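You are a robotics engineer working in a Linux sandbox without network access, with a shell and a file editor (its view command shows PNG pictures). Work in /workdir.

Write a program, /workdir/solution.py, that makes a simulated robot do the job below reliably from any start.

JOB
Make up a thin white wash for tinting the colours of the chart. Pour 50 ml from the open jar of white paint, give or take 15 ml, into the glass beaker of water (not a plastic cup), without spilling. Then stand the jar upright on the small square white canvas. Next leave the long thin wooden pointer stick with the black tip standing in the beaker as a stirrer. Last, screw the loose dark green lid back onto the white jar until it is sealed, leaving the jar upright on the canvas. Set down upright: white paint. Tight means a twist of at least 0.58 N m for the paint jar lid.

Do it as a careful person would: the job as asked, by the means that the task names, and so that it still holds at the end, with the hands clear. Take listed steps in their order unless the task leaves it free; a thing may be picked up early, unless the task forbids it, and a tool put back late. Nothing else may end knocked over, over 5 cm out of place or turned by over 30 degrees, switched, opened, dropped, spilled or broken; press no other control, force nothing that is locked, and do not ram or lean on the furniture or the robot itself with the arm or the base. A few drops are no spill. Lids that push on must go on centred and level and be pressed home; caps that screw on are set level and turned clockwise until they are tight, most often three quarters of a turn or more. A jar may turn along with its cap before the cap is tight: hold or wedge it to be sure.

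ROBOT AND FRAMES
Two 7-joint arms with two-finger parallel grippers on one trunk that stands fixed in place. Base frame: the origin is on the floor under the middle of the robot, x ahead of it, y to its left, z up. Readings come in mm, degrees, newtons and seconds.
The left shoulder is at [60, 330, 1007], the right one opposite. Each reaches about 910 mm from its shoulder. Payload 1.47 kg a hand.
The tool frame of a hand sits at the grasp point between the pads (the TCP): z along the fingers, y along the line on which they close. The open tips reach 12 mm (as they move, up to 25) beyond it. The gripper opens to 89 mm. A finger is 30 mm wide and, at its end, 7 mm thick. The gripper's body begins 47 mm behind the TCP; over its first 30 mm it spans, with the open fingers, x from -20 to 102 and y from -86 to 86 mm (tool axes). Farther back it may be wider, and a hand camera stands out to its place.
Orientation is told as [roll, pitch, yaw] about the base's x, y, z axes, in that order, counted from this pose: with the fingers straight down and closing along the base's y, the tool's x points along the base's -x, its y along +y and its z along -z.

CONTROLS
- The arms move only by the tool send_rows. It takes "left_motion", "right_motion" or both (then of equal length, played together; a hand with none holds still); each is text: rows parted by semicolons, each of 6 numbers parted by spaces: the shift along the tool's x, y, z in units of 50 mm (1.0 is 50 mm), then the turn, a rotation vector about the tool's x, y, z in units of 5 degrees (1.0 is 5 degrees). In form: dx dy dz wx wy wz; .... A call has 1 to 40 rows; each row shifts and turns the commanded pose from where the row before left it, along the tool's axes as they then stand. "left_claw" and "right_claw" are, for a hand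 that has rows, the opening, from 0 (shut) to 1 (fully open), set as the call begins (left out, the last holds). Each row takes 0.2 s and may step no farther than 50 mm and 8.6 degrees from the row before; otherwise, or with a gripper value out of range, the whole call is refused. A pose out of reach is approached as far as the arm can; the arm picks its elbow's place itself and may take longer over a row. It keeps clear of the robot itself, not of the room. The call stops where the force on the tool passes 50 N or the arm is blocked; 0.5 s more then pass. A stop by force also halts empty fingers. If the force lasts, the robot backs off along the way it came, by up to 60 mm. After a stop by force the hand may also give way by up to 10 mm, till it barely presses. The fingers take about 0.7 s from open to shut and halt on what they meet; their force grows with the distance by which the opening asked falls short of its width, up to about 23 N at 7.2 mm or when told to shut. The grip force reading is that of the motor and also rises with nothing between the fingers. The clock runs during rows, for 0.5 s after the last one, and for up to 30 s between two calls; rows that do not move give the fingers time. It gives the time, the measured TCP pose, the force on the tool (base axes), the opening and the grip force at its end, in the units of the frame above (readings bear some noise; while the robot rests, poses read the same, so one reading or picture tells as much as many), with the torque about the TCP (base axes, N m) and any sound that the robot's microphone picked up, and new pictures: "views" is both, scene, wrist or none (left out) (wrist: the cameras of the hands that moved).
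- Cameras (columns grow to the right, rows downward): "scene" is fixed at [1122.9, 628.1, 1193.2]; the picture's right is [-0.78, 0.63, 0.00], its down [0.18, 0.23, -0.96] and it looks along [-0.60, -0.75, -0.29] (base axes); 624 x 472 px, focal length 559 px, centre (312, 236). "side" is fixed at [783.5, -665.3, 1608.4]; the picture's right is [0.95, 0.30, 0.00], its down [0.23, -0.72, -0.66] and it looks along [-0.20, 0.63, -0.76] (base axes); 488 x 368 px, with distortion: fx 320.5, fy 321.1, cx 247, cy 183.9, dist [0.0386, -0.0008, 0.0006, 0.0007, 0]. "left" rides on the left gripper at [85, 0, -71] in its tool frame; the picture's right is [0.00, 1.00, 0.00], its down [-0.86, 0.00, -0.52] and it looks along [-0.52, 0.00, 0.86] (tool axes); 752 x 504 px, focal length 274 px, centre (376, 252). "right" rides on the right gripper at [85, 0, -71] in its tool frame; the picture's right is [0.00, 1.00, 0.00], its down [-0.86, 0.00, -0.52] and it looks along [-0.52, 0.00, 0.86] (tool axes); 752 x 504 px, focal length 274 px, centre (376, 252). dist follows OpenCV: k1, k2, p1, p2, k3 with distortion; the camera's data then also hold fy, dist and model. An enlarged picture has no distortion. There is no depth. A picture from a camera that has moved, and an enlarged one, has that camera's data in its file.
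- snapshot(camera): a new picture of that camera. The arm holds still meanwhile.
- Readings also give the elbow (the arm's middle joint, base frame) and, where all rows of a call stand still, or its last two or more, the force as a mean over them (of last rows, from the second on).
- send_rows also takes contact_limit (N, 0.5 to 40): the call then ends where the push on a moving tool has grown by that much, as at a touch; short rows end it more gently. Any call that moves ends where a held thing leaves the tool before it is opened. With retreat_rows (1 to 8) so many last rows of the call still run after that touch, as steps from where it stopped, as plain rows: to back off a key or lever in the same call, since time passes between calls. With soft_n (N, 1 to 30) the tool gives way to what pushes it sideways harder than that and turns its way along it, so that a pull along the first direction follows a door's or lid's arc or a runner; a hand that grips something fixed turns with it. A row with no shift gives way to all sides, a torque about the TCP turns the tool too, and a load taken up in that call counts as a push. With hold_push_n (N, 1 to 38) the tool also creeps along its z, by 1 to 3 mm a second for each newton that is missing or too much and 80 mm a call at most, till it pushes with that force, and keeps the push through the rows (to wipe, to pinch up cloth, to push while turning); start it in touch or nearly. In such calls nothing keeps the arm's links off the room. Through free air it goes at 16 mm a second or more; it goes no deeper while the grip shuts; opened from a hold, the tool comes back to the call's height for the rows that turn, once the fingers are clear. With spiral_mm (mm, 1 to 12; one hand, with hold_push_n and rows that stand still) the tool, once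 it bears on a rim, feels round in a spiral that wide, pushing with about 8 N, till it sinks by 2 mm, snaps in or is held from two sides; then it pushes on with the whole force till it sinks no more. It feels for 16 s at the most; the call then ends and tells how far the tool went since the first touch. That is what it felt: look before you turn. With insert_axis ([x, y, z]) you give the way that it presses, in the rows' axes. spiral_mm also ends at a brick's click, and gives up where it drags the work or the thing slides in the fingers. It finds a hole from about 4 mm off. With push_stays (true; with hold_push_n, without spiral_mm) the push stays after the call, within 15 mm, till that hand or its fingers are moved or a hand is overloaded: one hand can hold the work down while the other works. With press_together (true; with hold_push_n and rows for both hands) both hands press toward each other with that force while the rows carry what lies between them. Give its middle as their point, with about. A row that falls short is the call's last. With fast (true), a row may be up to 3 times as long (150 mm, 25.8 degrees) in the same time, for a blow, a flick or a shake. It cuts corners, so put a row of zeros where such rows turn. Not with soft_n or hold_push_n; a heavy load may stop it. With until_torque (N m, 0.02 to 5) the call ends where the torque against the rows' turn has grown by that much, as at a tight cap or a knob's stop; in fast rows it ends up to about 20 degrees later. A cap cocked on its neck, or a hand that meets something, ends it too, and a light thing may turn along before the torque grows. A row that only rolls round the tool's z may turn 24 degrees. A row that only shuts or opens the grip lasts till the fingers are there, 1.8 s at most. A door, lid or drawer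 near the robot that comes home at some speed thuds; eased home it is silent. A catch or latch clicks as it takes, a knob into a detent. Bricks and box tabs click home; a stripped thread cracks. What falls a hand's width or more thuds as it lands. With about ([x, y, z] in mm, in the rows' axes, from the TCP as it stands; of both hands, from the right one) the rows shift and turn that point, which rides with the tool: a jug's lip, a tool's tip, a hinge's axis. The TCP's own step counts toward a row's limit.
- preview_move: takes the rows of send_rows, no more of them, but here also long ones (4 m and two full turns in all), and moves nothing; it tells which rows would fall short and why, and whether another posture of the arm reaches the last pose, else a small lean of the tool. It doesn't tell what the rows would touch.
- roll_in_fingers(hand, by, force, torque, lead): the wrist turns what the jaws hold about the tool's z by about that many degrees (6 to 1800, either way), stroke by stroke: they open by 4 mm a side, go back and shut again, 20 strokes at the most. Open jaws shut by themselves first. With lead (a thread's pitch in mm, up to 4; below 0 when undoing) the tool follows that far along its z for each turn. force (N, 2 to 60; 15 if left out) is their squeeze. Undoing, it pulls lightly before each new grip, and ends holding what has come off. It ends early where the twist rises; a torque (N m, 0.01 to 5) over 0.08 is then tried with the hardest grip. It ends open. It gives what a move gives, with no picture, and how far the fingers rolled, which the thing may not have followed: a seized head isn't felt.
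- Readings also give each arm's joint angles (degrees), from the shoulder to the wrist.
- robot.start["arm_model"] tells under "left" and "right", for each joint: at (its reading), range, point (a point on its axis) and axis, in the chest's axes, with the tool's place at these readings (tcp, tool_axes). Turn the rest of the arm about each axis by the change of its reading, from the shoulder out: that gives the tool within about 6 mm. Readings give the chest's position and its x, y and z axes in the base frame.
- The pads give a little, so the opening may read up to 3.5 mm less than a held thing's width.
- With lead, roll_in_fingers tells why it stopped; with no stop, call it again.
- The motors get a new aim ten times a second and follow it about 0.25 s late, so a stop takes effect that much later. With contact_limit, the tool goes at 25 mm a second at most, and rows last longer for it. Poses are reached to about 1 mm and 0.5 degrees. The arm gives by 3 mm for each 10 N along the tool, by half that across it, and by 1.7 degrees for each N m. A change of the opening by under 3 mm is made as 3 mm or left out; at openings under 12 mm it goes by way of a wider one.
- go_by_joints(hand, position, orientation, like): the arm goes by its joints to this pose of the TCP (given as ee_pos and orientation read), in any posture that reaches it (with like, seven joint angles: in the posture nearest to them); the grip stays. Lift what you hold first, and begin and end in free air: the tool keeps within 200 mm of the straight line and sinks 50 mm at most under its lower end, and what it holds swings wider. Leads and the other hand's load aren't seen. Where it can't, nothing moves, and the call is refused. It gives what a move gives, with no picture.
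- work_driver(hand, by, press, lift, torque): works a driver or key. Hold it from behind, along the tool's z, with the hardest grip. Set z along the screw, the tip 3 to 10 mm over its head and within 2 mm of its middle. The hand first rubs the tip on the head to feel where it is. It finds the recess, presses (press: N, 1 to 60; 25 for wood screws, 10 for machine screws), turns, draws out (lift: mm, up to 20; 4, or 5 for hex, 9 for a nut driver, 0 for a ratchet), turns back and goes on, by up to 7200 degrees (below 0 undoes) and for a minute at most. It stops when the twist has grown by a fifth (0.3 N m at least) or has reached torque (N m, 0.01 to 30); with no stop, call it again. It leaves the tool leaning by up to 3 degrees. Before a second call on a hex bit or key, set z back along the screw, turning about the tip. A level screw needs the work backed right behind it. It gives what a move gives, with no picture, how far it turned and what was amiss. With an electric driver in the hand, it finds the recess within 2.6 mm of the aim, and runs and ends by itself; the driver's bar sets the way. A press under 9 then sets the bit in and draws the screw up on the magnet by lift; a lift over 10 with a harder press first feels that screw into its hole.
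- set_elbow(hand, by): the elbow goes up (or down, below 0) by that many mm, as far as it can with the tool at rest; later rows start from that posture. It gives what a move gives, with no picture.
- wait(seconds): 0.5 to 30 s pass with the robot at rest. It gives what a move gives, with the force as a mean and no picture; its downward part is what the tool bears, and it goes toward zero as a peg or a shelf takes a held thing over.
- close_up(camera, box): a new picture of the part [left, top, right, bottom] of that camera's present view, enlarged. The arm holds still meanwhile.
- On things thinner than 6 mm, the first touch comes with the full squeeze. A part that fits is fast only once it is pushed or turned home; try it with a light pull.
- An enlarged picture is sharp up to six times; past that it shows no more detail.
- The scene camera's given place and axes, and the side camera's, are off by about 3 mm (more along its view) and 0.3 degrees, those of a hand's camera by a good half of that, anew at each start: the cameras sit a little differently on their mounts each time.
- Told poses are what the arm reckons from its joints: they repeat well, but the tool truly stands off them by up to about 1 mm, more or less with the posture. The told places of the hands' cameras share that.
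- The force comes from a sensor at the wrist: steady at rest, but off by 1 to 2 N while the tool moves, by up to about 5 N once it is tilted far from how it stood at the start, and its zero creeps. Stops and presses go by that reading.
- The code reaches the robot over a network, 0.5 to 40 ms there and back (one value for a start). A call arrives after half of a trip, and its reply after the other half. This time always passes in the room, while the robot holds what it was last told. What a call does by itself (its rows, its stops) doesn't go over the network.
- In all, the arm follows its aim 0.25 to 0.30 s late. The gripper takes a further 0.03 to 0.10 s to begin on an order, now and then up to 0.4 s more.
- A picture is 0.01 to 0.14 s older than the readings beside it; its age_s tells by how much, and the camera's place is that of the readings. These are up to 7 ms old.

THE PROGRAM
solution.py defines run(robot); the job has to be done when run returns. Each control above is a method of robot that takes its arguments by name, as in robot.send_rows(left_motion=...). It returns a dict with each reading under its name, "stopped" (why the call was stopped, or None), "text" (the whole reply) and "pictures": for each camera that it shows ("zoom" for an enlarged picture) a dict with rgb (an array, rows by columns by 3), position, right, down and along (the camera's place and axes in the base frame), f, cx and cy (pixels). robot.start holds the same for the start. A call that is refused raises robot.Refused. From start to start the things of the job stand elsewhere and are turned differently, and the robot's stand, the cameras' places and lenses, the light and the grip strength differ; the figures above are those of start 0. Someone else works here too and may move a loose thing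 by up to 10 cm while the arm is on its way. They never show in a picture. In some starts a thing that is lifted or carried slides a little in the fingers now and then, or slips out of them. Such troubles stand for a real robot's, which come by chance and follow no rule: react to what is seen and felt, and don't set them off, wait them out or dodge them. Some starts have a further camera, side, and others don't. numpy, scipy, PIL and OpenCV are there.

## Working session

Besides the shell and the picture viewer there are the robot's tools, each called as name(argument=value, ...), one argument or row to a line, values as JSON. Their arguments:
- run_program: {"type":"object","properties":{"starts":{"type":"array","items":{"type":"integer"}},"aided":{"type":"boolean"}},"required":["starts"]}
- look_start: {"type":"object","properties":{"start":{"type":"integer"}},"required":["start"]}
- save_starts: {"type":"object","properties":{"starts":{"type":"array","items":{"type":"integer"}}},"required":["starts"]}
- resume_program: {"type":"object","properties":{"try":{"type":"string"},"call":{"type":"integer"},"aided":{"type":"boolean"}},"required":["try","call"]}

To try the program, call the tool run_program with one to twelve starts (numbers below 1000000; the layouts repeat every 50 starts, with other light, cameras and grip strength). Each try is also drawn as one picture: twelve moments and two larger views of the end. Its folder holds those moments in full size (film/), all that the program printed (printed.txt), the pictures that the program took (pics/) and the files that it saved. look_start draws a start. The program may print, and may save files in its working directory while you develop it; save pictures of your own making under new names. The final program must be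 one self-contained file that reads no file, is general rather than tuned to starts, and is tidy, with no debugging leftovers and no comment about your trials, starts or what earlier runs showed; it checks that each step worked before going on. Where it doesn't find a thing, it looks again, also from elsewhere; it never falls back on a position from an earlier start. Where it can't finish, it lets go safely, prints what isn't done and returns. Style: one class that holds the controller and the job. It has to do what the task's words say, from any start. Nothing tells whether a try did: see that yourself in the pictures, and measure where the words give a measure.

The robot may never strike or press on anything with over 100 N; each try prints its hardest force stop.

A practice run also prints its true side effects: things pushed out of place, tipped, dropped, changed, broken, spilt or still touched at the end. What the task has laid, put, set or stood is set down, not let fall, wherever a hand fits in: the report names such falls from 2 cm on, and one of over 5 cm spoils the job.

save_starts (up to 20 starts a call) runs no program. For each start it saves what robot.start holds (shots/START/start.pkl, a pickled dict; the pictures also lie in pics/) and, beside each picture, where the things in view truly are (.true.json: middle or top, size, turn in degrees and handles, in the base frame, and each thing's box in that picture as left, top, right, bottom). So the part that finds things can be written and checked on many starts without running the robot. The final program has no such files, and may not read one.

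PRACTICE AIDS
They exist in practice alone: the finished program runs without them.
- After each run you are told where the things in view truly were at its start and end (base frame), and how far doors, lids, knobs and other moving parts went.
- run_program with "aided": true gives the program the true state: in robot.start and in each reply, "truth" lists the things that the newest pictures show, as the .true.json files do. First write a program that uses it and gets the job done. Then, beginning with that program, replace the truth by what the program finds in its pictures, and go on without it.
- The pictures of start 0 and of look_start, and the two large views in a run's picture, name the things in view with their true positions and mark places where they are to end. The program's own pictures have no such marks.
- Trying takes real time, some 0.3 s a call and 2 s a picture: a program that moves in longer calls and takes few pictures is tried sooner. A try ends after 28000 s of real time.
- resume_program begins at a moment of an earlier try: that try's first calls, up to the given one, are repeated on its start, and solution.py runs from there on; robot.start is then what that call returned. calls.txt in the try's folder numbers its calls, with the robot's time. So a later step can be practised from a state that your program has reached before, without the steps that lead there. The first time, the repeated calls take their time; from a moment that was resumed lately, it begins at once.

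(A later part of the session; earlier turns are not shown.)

View /workdir/runs/007_start3/film.png

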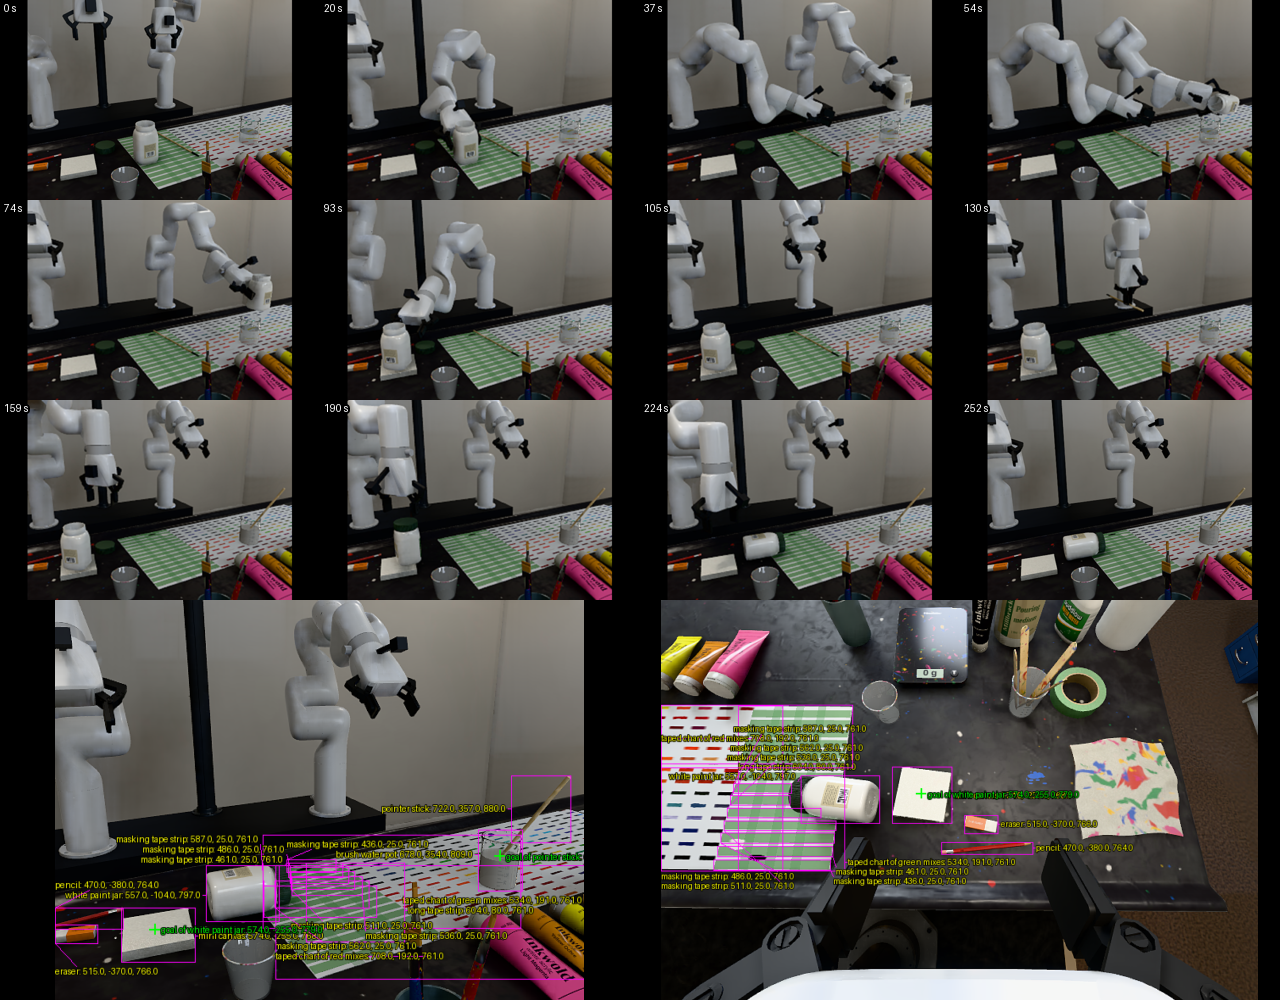

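```bash
cd /workdir && cat dev/job.py
```

```text
# --------------------------------------------------------------------- job

OTHER = {"left": "right", "right": "left"}
LOOKOUTS = {"left": [(470, 250, 1080), (540, 90, 1080)],
            "right": [(450, -330, 1080), (540, -150, 1080)]}
SIDE_POSTS = {"left": ((680, 110, 1070), facing(-70, 42)), "right": ((450, -520, 1080), facing(30, 42))}
TABLE_HALVES = {"left": (700, 240), "right": (640, -190)}
FINDERS = {"jar": (find_jar, 0.45), "beaker": (find_beaker, 0.33), "canvas": (find_canvas, 0.5),
           "stick": (find_stick, 0.78), "lid": (find_lid, 0.3)}  # finder, least score

DOSE, DOSE_TOLERANCE = 50.0, 15.0
SEALED_TORQUE, AIMED_TORQUE = 0.58, 0.88
JAR_DIP, JAR_GRIP_HEIGHT = 24.0, 58.0
HELD_JAR_AXES = facing(0, JAR_DIP).T
HELD_MOUTH = HELD_JAR_AXES @ [8, 0, JAR_HEIGHT - JAR_GRIP_HEIGHT]
TILTS = 0, 20, 30, 40, 50, 60, 70, 80, 90
LIP_OVER_RIM = 160, 145, 115, 95, 76, 58, 38, 25, 22
HELD_TIP = np.array([-170.0, 0, 22])
JAR_REACH = {"right": 680, "left": 920}  # to turn the lid from above, to hold from the side
LEVEL_REACH = 886
CLEAR_HEIGHT = 950.0
TRIES = 5


class WhiteWash:
    """Controls the two arms and does the job. A step that goes wrong raises RuntimeError."""

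    def __init__(self, robot):
        self.robot = robot
        self.readings = dict(robot.start)
        self.chain = {hand: arm_chain(robot.start, hand) for hand in OTHER}
        self.shoulder = {hand: self.chain[hand]["points"][0] for hand in OTHER}
        self.aim = {hand: self.pose(hand) for hand in OTHER}
        self.camera = {hand: in_tool_frame(robot.start["pictures"][hand], *self.pose(hand))
                       for hand in OTHER}
        self.trail = {hand: [] for hand in OTHER}  # the poses by which a held thing came
        self.mouth = HELD_MOUTH  # of the held jar, in the tool frame
        self.tilt = 0.0
        self.water = None
        self.poured = 0.0
        self.canvas_drawn = False
        self.jar = self.jar_heading = None  # once it stands on the canvas
        self.lid_turn = 0.0

    # ---- motion

    def call(self, control, **arguments):
        reply = getattr(self.robot, control)(**arguments)
        self.readings.update(reply)
        return reply

    def pose(self, hand):
        angles = Rotation.from_euler("xyz", self.readings[hand + "_orientation"], degrees=True)
        return np.array(self.readings[hand + "_ee_pos"], float), angles.as_matrix() @ FINGERS_DOWN

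    def width(self, hand):
        return self.readings[hand + "_gripper_width"]

    def miss(self, hand, place, axes):
        """How far the tool is from a pose, with a degree counted as 1.5 mm."""
        reached, tool = self.pose(hand)
        return max(np.linalg.norm(reached - place), 1.5 * angle_between(tool, axes))

    def follow(self, hand, poses, claw=None, rest=0, **options):
        """Takes the tool through poses. True if the touch or twist asked for ended that early."""
        place, axes = self.aim[hand]
        rows = []
        for next_place, next_axes in poses:
            spin = Rotation.from_matrix(axes.T @ next_axes).as_rotvec(degrees=True)
            row = np.r_[axes.T @ (next_place - place) / 50, spin / 5]
            rows.append(" ".join(f"{value:.5f}" for value in row))
            place, axes = next_place, next_axes
        rows += ["0 0 0 0 0 0"] * rest
        if claw is not None:
            options[hand + "_claw"] = claw
        stopped = None
        while rows and not stopped:
            options[hand + "_motion"], rows = ";".join(rows[:40]), rows[40:]
            stopped = self.call("send_rows", **options)["stopped"]
        astray = stopped or self.miss(hand, place, axes) > 2.2
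        self.aim[hand] = self.pose(hand) if astray else (place, axes)
        feeling = "contact_limit" in options or "until_torque" in options
        if stopped and (not feeling or "left the tool" in stopped):
            raise RuntimeError(stopped)
        return bool(stopped)

    def line(self, hand, place, axes, step, eased=False):
        """Poses on the straight way to a pose, at most step apart."""
        start, tool = self.aim[hand]
        spin = Rotation.from_matrix(tool.T @ axes).as_rotvec()
        count = int(np.ceil(max(1, np.linalg.norm(place - start) / step, angle_between(tool, axes) / 6)))
        strides = [0.3, 0.7, *[1] * (count - 2), 0.7, 0.3] if eased and count > 1 else [1] * count
        return [(start + share * (place - start), tool @ Rotation.from_rotvec(share * spin).as_matrix())
                for share in np.cumsum(strides) / count]

    def move(self, hand, place, axes, step=35, **options):
        for _ in range(2):
            self.follow(hand, self.line(hand, place, axes, step, eased=True), **options)
            if self.miss(hand, place, axes) <= 2.2:
                return
        if self.miss(hand, place, axes) > 12:
            raise RuntimeError(f"the {hand} hand cannot reach {np.round(place)}")

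    def lower(self, hand, place, axes, force=4.0):
        """Feels its way to a pose. True if something was touched on the way."""
        return self.follow(hand, self.line(hand, place, axes, 2.5), contact_limit=force)

    def travel(self, hand, place, axes):
        """Takes an empty hand to a pose in free air, into a posture that keeps the elbow up."""
        place = np.array(place, float)
        if self.miss(hand, place, axes) < 2:
            return
        joints = inverse_kinematics(self.chain[hand], place, axes)
        posture = {} if joints is None else {"like": joints.tolist()}
        angles = Rotation.from_matrix(axes @ FINGERS_DOWN).as_euler("xyz", degrees=True)
        stopped = self.call("go_by_joints", hand=hand, position=place.tolist(),
                            orientation=angles.tolist(), **posture)["stopped"]
        self.aim[hand] = self.pose(hand) if stopped else (place, axes)
        if stopped:
            raise RuntimeError(stopped)

    def park(self, hand):
        self.travel(hand, LOOKOUTS[hand][0], facing(0, 45))

    def load(self, hand):
        return -self.call("wait", seconds=0.6)[hand + "_mean force"][2]

    # ---- holding

    def grasp(self, hand, thing, least, most):
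        self.follow(hand, [], claw=0, rest=1)
        if not least <= self.width(hand) <= most:
            raise RuntimeError(f"the {hand} fingers did not close on the {thing}")

    def carry(self, hand, place, axes, step=25):
        width = self.width(hand)
        self.trail[hand].append(self.aim[hand])
        self.move(hand, place, axes, step)
        if self.width(hand) < width - 4:
            raise RuntimeError(f"the {hand} hand's load has slipped")

    def release(self, hand):
        self.follow(hand, [], claw=1, rest=1)
        self.trail[hand] = []

    def withdraw(self, hand):
        """Opens the hand and takes it back, up and to its lookout."""
        self.release(hand)
        place, axes = self.aim[hand]
        if place[2] < CLEAR_HEIGHT:
            back = place - 60 * axes[:, 2]
            up = at_height(place - 100 * axes[:, 2], max(back[2], CLEAR_HEIGHT))
            for stop in (back, up):
                self.follow(hand, self.line(hand, stop, axes, 30, eased=True))
        self.park(hand)

    def put_back(self, hand):
        """Returns what the hand still holds by the way that it came, and withdraws."""
        trail = self.trail[hand]
        if trail and self.width(hand) > 3:
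            while len(trail) > 1:
                self.move(hand, *trail.pop(), step=25)
            place, axes = trail[0]
            self.lower(hand, place - 4 * Z, axes)
        self.withdraw(hand)

    # ---- looking

    def look(self, hand, middle=None, radius=None):
        """The hand's picture, enlarged on a ball about middle if one is given."""
        if middle is not None:
            camera, (place, axes) = self.camera[hand], self.pose(hand)
            local = axes.T @ (middle - place)
            half = radius * pixels_per_mm(camera, local)
            corners = np.clip(project(camera, local) + [[-half], [half]], 0, camera["rgb"].shape[1::-1])
            if 16 < np.ptp(corners, axis=0).min() < 440:
                box = corners.astype(int).ravel().tolist()
                return dict(self.call("close_up", camera=hand, box=box)["pictures"]["zoom"])
        return dict(self.call("snapshot", camera=hand)["pictures"][hand])

    def sight(self, thing, hand, near, radius, reach):
        """The thing's place and yaw if the hand sees it within reach of near, else None."""
        finder, least = FINDERS[thing]
        middle = near + {"jar": 75, "beaker": 50}.get(thing, 0) * Z
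        place, yaw, score = finder(self.look(hand, middle, radius), near, reach)
        return (place, yaw) if score >= least and apart(place, near) <= reach else None

    def search(self, thing, first_hand, height=TABLE):
        """Looks the table over for a thing, from two places with each free hand."""
        for hand in (first_hand, OTHER[first_hand]):
            if self.trail[hand]:
                continue
            area, seen = at_height(TABLE_HALVES[hand], height), None
            for lookout, reach in product(LOOKOUTS[hand], (200, 360)):
                self.travel(hand, lookout, facing(0, 45))
                guess = FINDERS[thing][0](self.look(hand, area + 40 * Z, reach), area, reach)[0]
                seen = self.sight(thing, hand, guess, 170, 70)
                if seen:
                    break
            self.park(hand)
            if seen:
                return seen
        raise RuntimeError(f"the {thing} is nowhere to be seen")

    def confirm(self, thing, hand, near, radius):
        seen = self.sight(thing, hand, near, radius, 24)
        if not seen:
            raise RuntimeError(f"the {thing} is not where it should be")
        return seen

    # ---- the jar

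    def jar_pose(self, foot, heading):
        axes = facing(heading, JAR_DIP)
        return foot + JAR_HEIGHT * Z - axes @ self.mouth, axes

    def track_mouth(self, hand):
        """Follows the jar as it slides in the fingers. False if its mouth is not seen there."""
        picture = in_tool_frame(self.look(hand), *self.pose(hand))
        mouth, score = fit_held_mouth(picture, self.mouth, HELD_JAR_AXES)
        if score > 0.35 and np.linalg.norm(mouth - self.mouth) > 3:
            self.mouth = mouth
        return score > 0.35

    def take_jar(self, hand):
        """Lifts the jar by two of its faces, and returns its weight."""
        self.mouth = HELD_MOUTH
        foot, yaw = self.search("jar", "right")
        ahead = 0.7 * heading_of(foot - self.shoulder[hand])
        place, axes = self.jar_pose(foot, ahead + wrap(yaw - ahead, 90))
        self.travel(hand, place - 100 * axes[:, 2] + 70 * Z, axes)
        foot, yaw = self.confirm("jar", hand, foot, 130)
        ahead = heading_of(axes[:, 2])
        heading = ahead + wrap(yaw - ahead, 90)
        place, axes = self.jar_pose(foot, heading)
        self.move(hand, place - 90 * axes[:, 2], axes)
        foot, _ = self.confirm("jar", hand, foot, 85)
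        place, axes = self.jar_pose(foot, heading)
        self.move(hand, place - 65 * axes[:, 2], axes)
        self.move(hand, place, axes, step=20)
        if not self.track_mouth(hand):
            raise RuntimeError("the jar is not between the fingers")
        tare = self.load(hand)
        self.grasp(hand, "jar", 69, 79)
        self.carry(hand, place + 130 * Z, axes, step=18)
        return self.load(hand) - tare

    # ---- step 1: pour

    def pouring_pose(self, beaker, tilt):
        """The left tool's pose with the jar tipped to the right and its lip over the beaker."""
        heading = heading_of(beaker + 70 * Y - self.shoulder["left"]) - 6
        way = toward(heading - 80)
        axes = turn(np.cross(Z, way), tilt) @ facing(heading, JAR_DIP)
        lip = self.mouth + NECK_RADIUS * HELD_JAR_AXES @ toward(-80)
        height = BEAKER_HEIGHT + np.interp(tilt, TILTS, LIP_OVER_RIM)
        return beaker + height * Z - 8 * way - axes @ lip, axes

    def tip_jar(self, beaker, tilt, pace, rest=0):
        tilts = np.linspace(self.tilt, tilt, int(abs(tilt - self.tilt) / pace) + 2)[1:]
        self.tilt = tilt
        self.follow("left", [self.pouring_pose(beaker, each) for each in tilts], rest=rest)

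    def watch_beaker(self, beaker):
        """Brings the right camera low beside the beaker, and returns the beaker's place."""
        shoulder = self.shoulder["right"]
        heading = heading_of(beaker - shoulder)
        post = shoulder + min(800, apart(beaker, shoulder) - 230) * toward(heading)
        self.travel("right", at_height(post, 980), facing(heading, 25))
        seen, _ = self.confirm("beaker", "right", beaker, 120)
        self.move("right", at_height(post, 835), facing(heading, 20))
        return seen if apart(seen, beaker) > 10 else (seen + beaker) / 2

    def view_beaker(self, beaker):
        picture = self.look("right", beaker + 63 * Z, 72)
        if find_beaker(picture, beaker, 12)[2] < FINDERS["beaker"][1]:
            raise RuntimeError("the beaker is no longer under the jar")
        return picture

    def dose(self, beaker, weight):
        """Tips the jar little by little till the level in the beaker has risen by the dose."""
        dry_tilt = np.clip(70 - 11 * (weight - 2.1), 45, 68)
        self.tip_jar(beaker, dry_tilt - 4, 5)
        self.tip_jar(beaker, dry_tilt, 1.5)
        before = self.view_beaker(beaker)
        rim = fit_rim(before, beaker)
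        if self.water is None:
            self.water = read_level(before, None, rim, 28, 52)

        def measure():
            level = read_level(self.view_beaker(beaker), before, rim, self.water - 1, self.water + 24)
            self.poured = (level - self.water) * ML_PER_MM

        while self.poured < DOSE - 4 and self.tilt < min(dry_tilt + 14, 100):
            self.track_mouth("left")
            self.tip_jar(beaker, self.tilt + np.clip((DOSE - 1 - self.poured) / 14, 0.3, 1.99), 1, rest=1)
            earlier = self.poured
            measure()
            if self.poured < earlier + 2 or self.poured < 5:
                dry_tilt += 2
        self.tip_jar(beaker, self.tilt - 12, 4, rest=3)
        self.track_mouth("left")
        self.tip_jar(beaker, 0, 6, rest=8)
        measure()

    def pour_paint(self):
        if self.poured < DOSE - 10:
            beaker, _ = self.search("beaker", "left")
            weight = self.take_jar("left")
            place, axes = self.pouring_pose(beaker, 0)
            self.carry("left", place + [-60, 50, 0], axes)
            beaker = self.watch_beaker(beaker)
            self.carry("left", *self.pouring_pose(beaker, 0))
            self.track_mouth("left")
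            self.move("left", *self.pouring_pose(beaker, 0))
            self.view_beaker(beaker)
            try:
                self.dose(beaker, weight)
            finally:
                if self.tilt:
                    self.tip_jar(beaker, 0, 5)
            self.withdraw("right")
        if not DOSE - 10 <= self.poured <= DOSE + DOSE_TOLERANCE:
            raise RuntimeError(f"{self.poured:.0f} ml of paint are in the beaker")

    # ---- step 2: the jar onto the canvas

    def shortfall(self, place):
        """The shift that brings a jar at this place within reach of both hands."""
        shift = np.zeros(3)
        for hand, reach in JAR_REACH.items():
            out = at_height(place + shift - self.shoulder[hand], 0)
            shift += limited(out, reach) - out
        return shift

    def draw_canvas(self, canvas):
        """Slides the canvas a little nearer under the right fingertips."""
        shift = self.shortfall(canvas)
        way = shift / np.linalg.norm(shift)
        axes = facing(heading_of(-way), 90)
        self.travel("right", canvas + 15 * way + 135 * Z, axes)
        touch = self.confirm("canvas", "right", canvas, 120)[0] + 15 * way + 23 * Z
        self.move("right", touch + 12 * Z, axes, claw=0.45)
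        if not self.lower("right", touch - 8 * Z, axes):
            raise RuntimeError("the fingers did not meet the canvas")
        self.canvas_drawn = True
        end = self.aim["right"][0] + limited(shift + 15 * way, 42)
        self.follow("right", self.line("right", end, axes, 5), hold_push_n=4)
        self.move("right", end + 30 * Z, axes)
        self.withdraw("right")

    def stand_jar(self):
        canvas, _ = self.search("canvas", "right", CANVAS_TOP)
        if np.linalg.norm(self.shortfall(canvas)) > 14 and not self.canvas_drawn:
            self.draw_canvas(canvas)
            canvas, _ = self.search("canvas", "right", CANVAS_TOP)
        foot = canvas + limited(self.shortfall(canvas), 30)
        heading = heading_of(foot - self.shoulder["left"]) + 9  # as the left hand will hold it
        lowest = self.jar_pose(foot + 8 * toward(heading) - 10 * Z, heading)
        hand = "left"
        if not self.trail[hand] or inverse_kinematics(self.chain[hand], *lowest) is None:
            self.put_back(hand)
            hand = "right"
            self.take_jar(hand)
        self.carry(hand, *self.jar_pose(foot + 120 * Z, heading))

        watcher = OTHER[hand]
        self.travel(watcher, *SIDE_POSTS[watcher])
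        seen = self.confirm("canvas", watcher, canvas, 130)
        self.track_mouth(hand)
        self.move(hand, *self.jar_pose(foot + 22 * Z, heading), step=20)
        if canvas_support(self.look(watcher, canvas, 130), *seen) < 0.3 \
                or not self.lower(hand, *self.jar_pose(foot - 8 * Z, heading)):
            self.move(hand, *self.jar_pose(foot + 120 * Z, heading), step=20)
            raise RuntimeError("the canvas is not under the jar")
        self.withdraw(hand)
        self.park(watcher)
        self.jar, self.jar_heading = self.confirm("jar", "right", foot, 130)[0], heading

    # ---- step 3: the stirrer

    def take_stick(self):
        def pose(height):
            place = middle + (STICK_LENGTH / 2 + HELD_TIP[0]) * toward(yaw)
            return at_height(place, TABLE + height), facing(yaw + 180, 90)

        middle, yaw = self.search("stick", "left")
        self.travel("left", *pose(140))
        middle, yaw = self.confirm("stick", "left", middle, 250)
        self.move("left", *pose(70), claw=0.4)
        self.confirm("stick", "left", middle, 250)
        self.move("left", *pose(34))
        self.lower("left", *pose(21))
        self.move("left", *pose(self.aim["left"][0][2] - TABLE + 2.5))
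        self.grasp("left", "stick", 4, 10)
        self.carry("left", *pose(170))

    def swing(self, hand, heading):
        """Turns a hand that points down to a heading, the way round that its wrist allows."""
        place, axes = self.aim[hand]
        arm = heading_of(place - self.shoulder[hand])
        for angle in np.linspace(wrap(heading_of(axes[:, 0]) - arm), wrap(heading - arm), 3)[1:]:
            self.carry(hand, place, facing(arm + angle, 90))

    def stirrer_stands(self, beaker):
        return stirrer_support(self.look("left", beaker + 30 * X + 130 * Z, 170), beaker) > 0.65

    def add_stirrer(self):
        def pose(tip, lean):
            axes = facing(heading, lean)
            return tip - axes @ HELD_TIP, axes

        beaker, _ = self.search("beaker", "left")
        if self.stirrer_stands(beaker):
            return
        heading = heading_of(beaker - self.shoulder["left"])
        self.take_stick()
        self.swing("left", heading)
        self.carry("left", *pose(beaker - 180 * toward(heading + 40) + 135 * Z, 20))
        beaker, _ = self.confirm("beaker", "left", beaker, 110)
        self.carry("left", *pose(beaker + 130 * Z, 20))
        self.carry("left", *pose(beaker - 16 * toward(heading) + 28 * Z, 24), step=12)
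        self.lower("left", *pose(beaker - 22 * toward(heading) - 8 * Z, 25), force=2.5)
        self.follow("left", [], claw=0.4, rest=3)
        self.withdraw("left")
        if not self.stirrer_stands(beaker):
            raise RuntimeError("the stick does not stand in the beaker")

    # ---- step 4: the lid

    def held_lid(self, picture):
        """The middle of the lid's top between the right fingers, as the picture shows it."""
        place, _ = self.pose("right")
        top, score = fit(partial(lid_support, picture), place - 4 * Z, (14, 14, 10), (2, 2, 2), 0.25)
        if score < 0.25:
            raise RuntimeError("the lid does not sit level in the fingers")
        return top

    def take_lid(self):
        """Lifts the lid by its very middle. Returns where it shows then, in the tool frame."""
        lid, _ = self.search("lid", "right", TABLE + LID_HEIGHT)
        arm = heading_of(lid - self.shoulder["right"])
        angle = np.clip(wrap(heading_of(lid - self.jar) - arm), -160, 160)
        axes, crosswise = facing(arm + angle, 90), facing(arm + angle - np.copysign(90, angle), 90)

        # The camera's own error turns with the hand and the lid does not, so two looks part them.
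        above = at_height(lid, CLEAR_HEIGHT)
        self.travel("right", above, crosswise)
        first, _ = self.confirm("lid", "right", lid, 110)
        self.move("right", above, axes, rest=1)
        second, _ = self.confirm("lid", "right", first, 110)
        error = np.linalg.solve((axes - crosswise)[:2, :2], (second - first)[:2])
        lid = second - axes[:, :2] @ error

        self.move("right", lid + 45 * Z, axes)
        self.confirm("lid", "right", lid, 200)
        self.move("right", lid + 1.5 * Z, axes, step=12)
        self.grasp("right", "lid", 64, 72)
        centred = axes.T @ (self.held_lid(self.look("right")) - self.pose("right")[0])
        self.carry("right", at_height(lid, CLEAR_HEIGHT), axes)
        return centred

    def twist(self, axis, angle, **options):
        """Turns the right hand clockwise about an upright axis. True if the twist ended that."""
        place, axes = self.aim["right"]
        turns = [turn(Z, -each) for each in np.linspace(0, angle, int(angle / 6) + 2)[1:]]
        stopped = self.follow("right", [(axis + each @ (place - axis), each @ axes) for each in turns],
                              **options)
        self.lid_turn += angle_between(axes, self.pose("right")[1])
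        return stopped

    def start_lid(self):
        """Sets the lid on the jar's neck and turns it into the thread."""
        centred = self.take_lid()
        heading = self.jar_heading + 120
        axes = facing(heading, 90)
        self.swing("right", heading)
        self.carry("right", at_height(self.jar - 62 * toward(heading), CLEAR_HEIGHT), axes)

        # Lid and mouth are measured in one picture, so the camera's error drops out.
        picture, (place, _) = self.look("right"), self.pose("right")
        lid = self.held_lid(picture)
        mouth, score = fit(partial(mouth_support, picture), self.jar + JAR_HEIGHT * Z,
                           (16, 16, 8), (2, 2, 2), 0.25)
        if score < 0.4:
            raise RuntimeError("the jar's mouth is not where it should be")
        seated = place + mouth + 5.5 * Z - lid
        self.carry("right", seated + 42 * Z, axes)
        self.carry("right", seated + 24 * Z, axes)
        if not self.lower("right", seated - 8 * Z, axes, 5) or self.pose("right")[0][2] > seated[2] + 6:
            raise RuntimeError("the lid did not go onto the neck")
        self.jar = at_height(self.pose("right")[0] + lid - place - axes @ centred, CANVAS_TOP)
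        self.follow("right", [], rest=3, hold_push_n=10)
        self.trail["right"] = []
        self.twist(self.jar, 130, hold_push_n=10)
        self.release("right")
        self.move("right", at_height(self.jar, CLEAR_HEIGHT), self.aim["right"][1])

    def hold_jar(self):
        """Takes the jar's body between the level left fingers, with the tips if it is far."""
        way, axes = toward(self.jar_heading), facing(self.jar_heading, -2)
        short = max(18, apart(self.jar, self.shoulder["left"]) - LEVEL_REACH)
        place = self.jar - short * way + 60 * Z
        self.travel("left", place - 75 * way + 52 * Z, axes)
        self.move("left", place - 60 * way, axes)
        self.move("left", place, axes, step=12)
        self.grasp("left", "jar", 45, 86)

    def tighten_lid(self):
        """One stroke of the right hand while the left holds the jar. Returns the twist reached."""
        axes = facing(self.jar_heading + 70, 90)
        self.travel("right", at_height(self.jar, CLEAR_HEIGHT), axes)
        self.move("right", self.jar + (JAR_HEIGHT + 6.5) * Z, axes, step=15)
        zero, torque = self.readings["right_torque"][2], 0.0
        self.grasp("right", "lid", 64, 72)
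        self.hold_jar()
        if self.twist(self.jar, 160, hold_push_n=6, until_torque=0.25):
            for _ in range(14):
                self.twist(self.jar, 2.5, rest=2)
                torque = max(torque, self.readings["right_torque"][2] - zero)
                if torque >= AIMED_TORQUE:
                    break
            self.follow("right", [(self.aim["right"][0], turn(Z, 2) @ self.aim["right"][1])])
        self.release("left")
        self.release("right")
        self.withdraw("left")
        self.withdraw("right")
        return torque

    def close_jar(self):
        if not self.lid_turn:
            self.jar, _ = self.search("jar", "right", CANVAS_TOP)
            self.start_lid()
        torque = self.tighten_lid()
        if torque < 1.1 * SEALED_TORQUE:
            raise RuntimeError(f"the lid took a twist of only {torque:.2f} N m")
        self.confirm("lid", "right", self.jar + (JAR_HEIGHT + 2) * Z, 170)

    # ---- the whole job

    def succeeds(self, action):
        try:
            action()
        except (RuntimeError, self.robot.Refused) as trouble:
            print(f"{action.__name__}: {trouble}")
            return False
        return True

    def clear_hands(self):
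        """Sets down whatever is held and parks both arms, the empty one first."""
        for hand in sorted(OTHER, key=lambda hand: len(self.trail[hand])):
            self.put_back(hand)

    def attempt(self, step):
        for _ in range(TRIES):
            if self.succeeds(step):
                return True
            if not any(self.succeeds(self.clear_hands) for _ in range(3)):
                break
        return False

    def run(self):
        steps = {"bring the arms over the table": self.clear_hands,
                 "pour the paint into the beaker": self.pour_paint,
                 "stand the jar on the canvas": self.stand_jar,
                 "stand the stick in the beaker": self.add_stirrer,
                 "screw the lid on": self.close_jar}
        for done, step in enumerate(steps.values()):
            if not self.attempt(step):
                print("Not done:", "; ".join(list(steps)[done:]))
                return
        print(f"Done: {self.poured:.0f} ml poured, the stirrer stands and the jar is sealed.")


def run(robot):
    WhiteWash(robot).run()
```

```bash
cd /workdir && cat dev/geo.py dev/dbg.py dev/mk.sh dev/data.py
```

```text
"""Makes a thin white wash: pours the paint, stands the jar on the canvas,
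puts the stirrer in the beaker and screws the lid on.

Lengths are in mm, angles in degrees, places in the robot's base frame.
"""
from functools import partial
from itertools import product

import cv2
import numpy as np
from scipy import interpolate, ndimage
from scipy.spatial.transform import Rotation

X, Y, Z = np.eye(3)
FINGERS_DOWN = np.diag([-1.0, 1.0, -1.0])

TABLE = 760.5
JAR_HEIGHT, NECK_RADIUS, BORE_RADIUS = 126.5, 30.2, 28.5
JAR_PROFILE = (1.5, 33.2), (8.3, 37.2), (84.5, 37.2), (95, 36.1)  # height, half width
BEAKER_HEIGHT, RIM_RADIUS, WATER_RADIUS = 94.0, 34.5, 32.85
ML_PER_MM = np.pi * WATER_RADIUS ** 2 / 1000
CANVAS_TOP, CANVAS_SIDE = TABLE + 15.5, 100.0
LID_HEIGHT, LID_RADIUS = 21.0, 34.35
STICK_LENGTH, STICK_RADIUS, TIP_LENGTH = 268.0, 3.5, 30.0


# ---------------------------------------------------------------- geometry

def turn(axis, angle):
    return Rotation.from_rotvec(np.radians(angle) * np.asarray(axis)).as_matrix()


def toward(heading):
    return turn(Z, heading) @ X


def heading_of(vector):
    return np.degrees(np.arctan2(vector[1], vector[0]))


def wrap(angle, period=360):
    return (angle + period / 2) % period - period / 2


def at_height(point, z):
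    return np.array([point[0], point[1], z], float)


def apart(a, b):
    return float(np.hypot(a[0] - b[0], a[1] - b[1]))


def limited(vector, length):
    return vector * length / max(np.linalg.norm(vector), length)


def angle_between(axes_a, axes_b):
    return np.degrees(Rotation.from_matrix(axes_a.T @ axes_b).magnitude())


def facing(heading, dip):
    """Tool axes with the fingers along a heading, dipped below level, camera on top."""
    return turn(Z, heading) @ turn(Y, dip) @ np.array([Z, -Y, X]).T


def arm_chain(start, hand):
    model = start["arm_model"][hand]
    chest, origin = np.array(start["chest axes"]).T, np.array(start["chest position"])
    return {"zero": np.array(model["at"]), "limits": np.array(model["range"]),
            "points": np.array(model["point"]) @ chest.T + origin,
            "axes": np.array(model["axis"]) @ chest.T,
            "tcp": chest @ model["tcp"] + origin,
            "tool": chest @ np.array(model["tool_axes"]).T}


def forward_kinematics(chain, joints):
    """The tool's place and axes, and the place and axis of every joint."""
    turns = Rotation.from_rotvec(chain["axes"] * np.radians(joints - chain["zero"])[:, None])
    rotation, shift, points, axes = np.eye(3), np.zeros(3), [], []
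    for point, axis, step in zip(chain["points"], chain["axes"], turns.as_matrix()):
        points.append(rotation @ point + shift)
        axes.append(rotation @ axis)
        shift = shift + rotation @ (point - step @ point)
        rotation = rotation @ step
    return (rotation @ chain["tcp"] + shift, rotation @ chain["tool"],
            np.array(points), np.array(axes))


def inverse_kinematics(chain, place, axes):
    """Joint angles for a tool pose with the elbow up, or None if it is out of reach."""
    arm_heading = heading_of(place - chain["points"][0])
    side = np.sign(chain["axes"][0][2])
    swing = side * wrap(arm_heading - heading_of(np.cross(Z, axes[:, 1])))
    if axes[2, 2] < -0.65:
        joints = np.array([side * arm_heading, 30, 0, 100, 0, 40, swing])
    elif axes[2, 2] > -0.1:  # level fingers: the wrist is turned over to keep the forearm high
        over = 160 * np.sign(swing)
        joints = np.array([side * arm_heading, 50, 0, 80, -over, 30, over])
    else:
        joints = np.array([side * arm_heading, 40, 0, 110, swing, -45, 0])
    low, high = chain["limits"][:, 0] + 2, chain["limits"][:, 1] - 2
    low[3] = 26
    for step in range(90):
        tcp, tool, points, hinges = forward_kinematics(chain, joints)
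        error = np.r_[(place - tcp) / 200, Rotation.from_matrix(axes @ tool.T).as_rotvec()]
        if step > 10 and np.linalg.norm(error) < 0.004:
            return joints
        jacobian = np.vstack([np.cross(hinges, tcp - points).T / 200, hinges.T])
        jacobian[:, 2] *= step > 45
        change = jacobian.T @ np.linalg.solve(jacobian @ jacobian.T + 0.002 * np.eye(6), error)
        change *= min(1, 0.25 / (np.abs(change).max() + 1e-9))
        joints = np.clip(joints + np.degrees(change), low, high)
    return None




import pickle as _pk, time as _tm, traceback as _tb, sys as _sys
_F=[None]
def _r(x):
    if isinstance(x,np.ndarray): return np.round(x,1).tolist() if x.ndim<2 else 'h%.0f/d%.0f'%(heading_of(np.cross(Z,x[:,1])),np.degrees(np.arcsin(np.clip(-x[2,2],-1,1))))
    if isinstance(x,(float,np.floating)): return round(float(x),2)
    if isinstance(x,tuple): return tuple(_r(v) for v in x)
    if isinstance(x,dict): return x.get('id','{}')
    return x
def _log(*a):
    w=_F[0]; print('%d %.1f'%(w.n,w.readings['t']),*[_r(x) for x in a],file=w.f,flush=True)
def _traced(f):
    def g(*a,**k):
        t=_tm.process_time(); r=f(*a,**k); _log('  SEE',f.__name__,tuple(a[:3]),'->',r,'%.1fs'%(_tm.process_time()-t)); return r
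    return g
for _n in 'find_jar find_beaker find_canvas find_stick find_lid fit_held_mouth fit_rim read_level canvas_support stirrer_support'.split(): globals()[_n]=_traced(globals()[_n])
FINDERS={k:(globals()[v[0].__name__],)+v[1:] for k,v in FINDERS.items()}
class Dbg(WhiteWash):
    def __init__(s,robot):
        s.f=open('log.txt','w'); s.n=0; s.T={}; _F[0]=s; super().__init__(robot)
    def call(s,control,**a):
        s.n+=1; fr=_sys._getframe(1); names=[]
        while fr:
            if fr.f_code.co_name in WhiteWash.__dict__ and fr.f_code.co_name not in('run','attempt','succeeds','follow','look'): names.append(fr.f_code.co_name)
            fr=fr.f_back
        rep=super().call(control,**a)
        h=a.get('hand') or ('left' if 'left_motion' in a else 'right' if 'right_motion' in a else None)
        if h:
            p,R=s.pose(h); _log('<'.join(names[:3]),h[0].upper(),p,R,'j',np.round(rep[h+'_joint angles']).astype(int),'F',rep[h+'_wrist_force'],rep[h+'_torque'],'w',rep[h+'_gripper_width'])
        ex=[l[:150] for l in rep['text'].split('\n') if not l.startswith(('left_','right_','chest','t:','taken','left joints','right joints')) and 'it has an f' not in l]
        if ex: _log('  TEXT',ex)
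        for x in rep.get('truth',[]):
            n=x['name']
            if 'tape' not in n and not(n=='paint jar lid' and x['centre'][0]>850) and 'pictures' in rep and rep['pictures']:
                v=(x['centre'],x['yaw'],x['tilt'])
                if s.T.get(n)!=v: _log('  TRUTH',n,*v)
                s.T[n]=v
        return rep
    def look(s,hand,*a):
        p=super().look(hand,*a); p['id']='#%d'%s.n
        cv2.imwrite('im%03d.png'%s.n,p['rgb'][...,::-1]); _pk.dump({**{k:v for k,v in p.items() if k!='rgb'},'pose':s.pose(hand),'args':a},open('im%03d.pkl'%s.n,'wb'))
        return p
    def held_lid(s,p):
        r=super().held_lid(p); q,R=s.pose('right'); _log('  SEE held_lid',p,R.T@(r-q),lid_support(p,r[None],.8)[0]); return r
    def succeeds(s,action):
        _log('STEP',action.__name__,'state',repr({k:_r(getattr(s,k)) for k in('water','poured','canvas_drawn','jar','jar_heading','lid_turn')}))
        def logged():
            try: action()
            except Exception as e: _log('TROUBLE',repr(e),_tb.format_exc().count('File')); raise
        logged.__name__=action.__name__
        return super().succeeds(logged)
def run(robot):
    t=_tm.time(); w=Dbg(robot)
    try: w.run()
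    except Exception: _log('EXC',_tb.format_exc()); print('EXC')
    _log('END real',_tm.time()-t,'turn',w.lid_turn)
#!/bin/bash
cd /workdir/dev; cat geo.py vis.py job.py "$@" > ../solution.py; cd ..; python3 -c "import solution" && wc -l solution.py
import pickle,glob,os,cv2,numpy as np
J,BK,CV,ST,LD='white paint jar','brush water pot','mini canvas','pointer stick','paint jar lid'
def load(d,n):
    if not os.path.exists(f'{d}/{n}.pkl'): return None
    p=pickle.load(open(f'{d}/{n}.pkl','rb')); p['rgb']=cv2.imread(f'{d}/{n}.png')[...,::-1].copy(); return p
def runs(k='005'): return sorted(glob.glob(f'/workdir/runs/{k}_*'),key=lambda s:int(s.split('start')[1]))
def C(p,n): return np.array(p['T'][n]['centre'])
np.set_printoptions(precision=1,suppress=True,linewidth=220)
```

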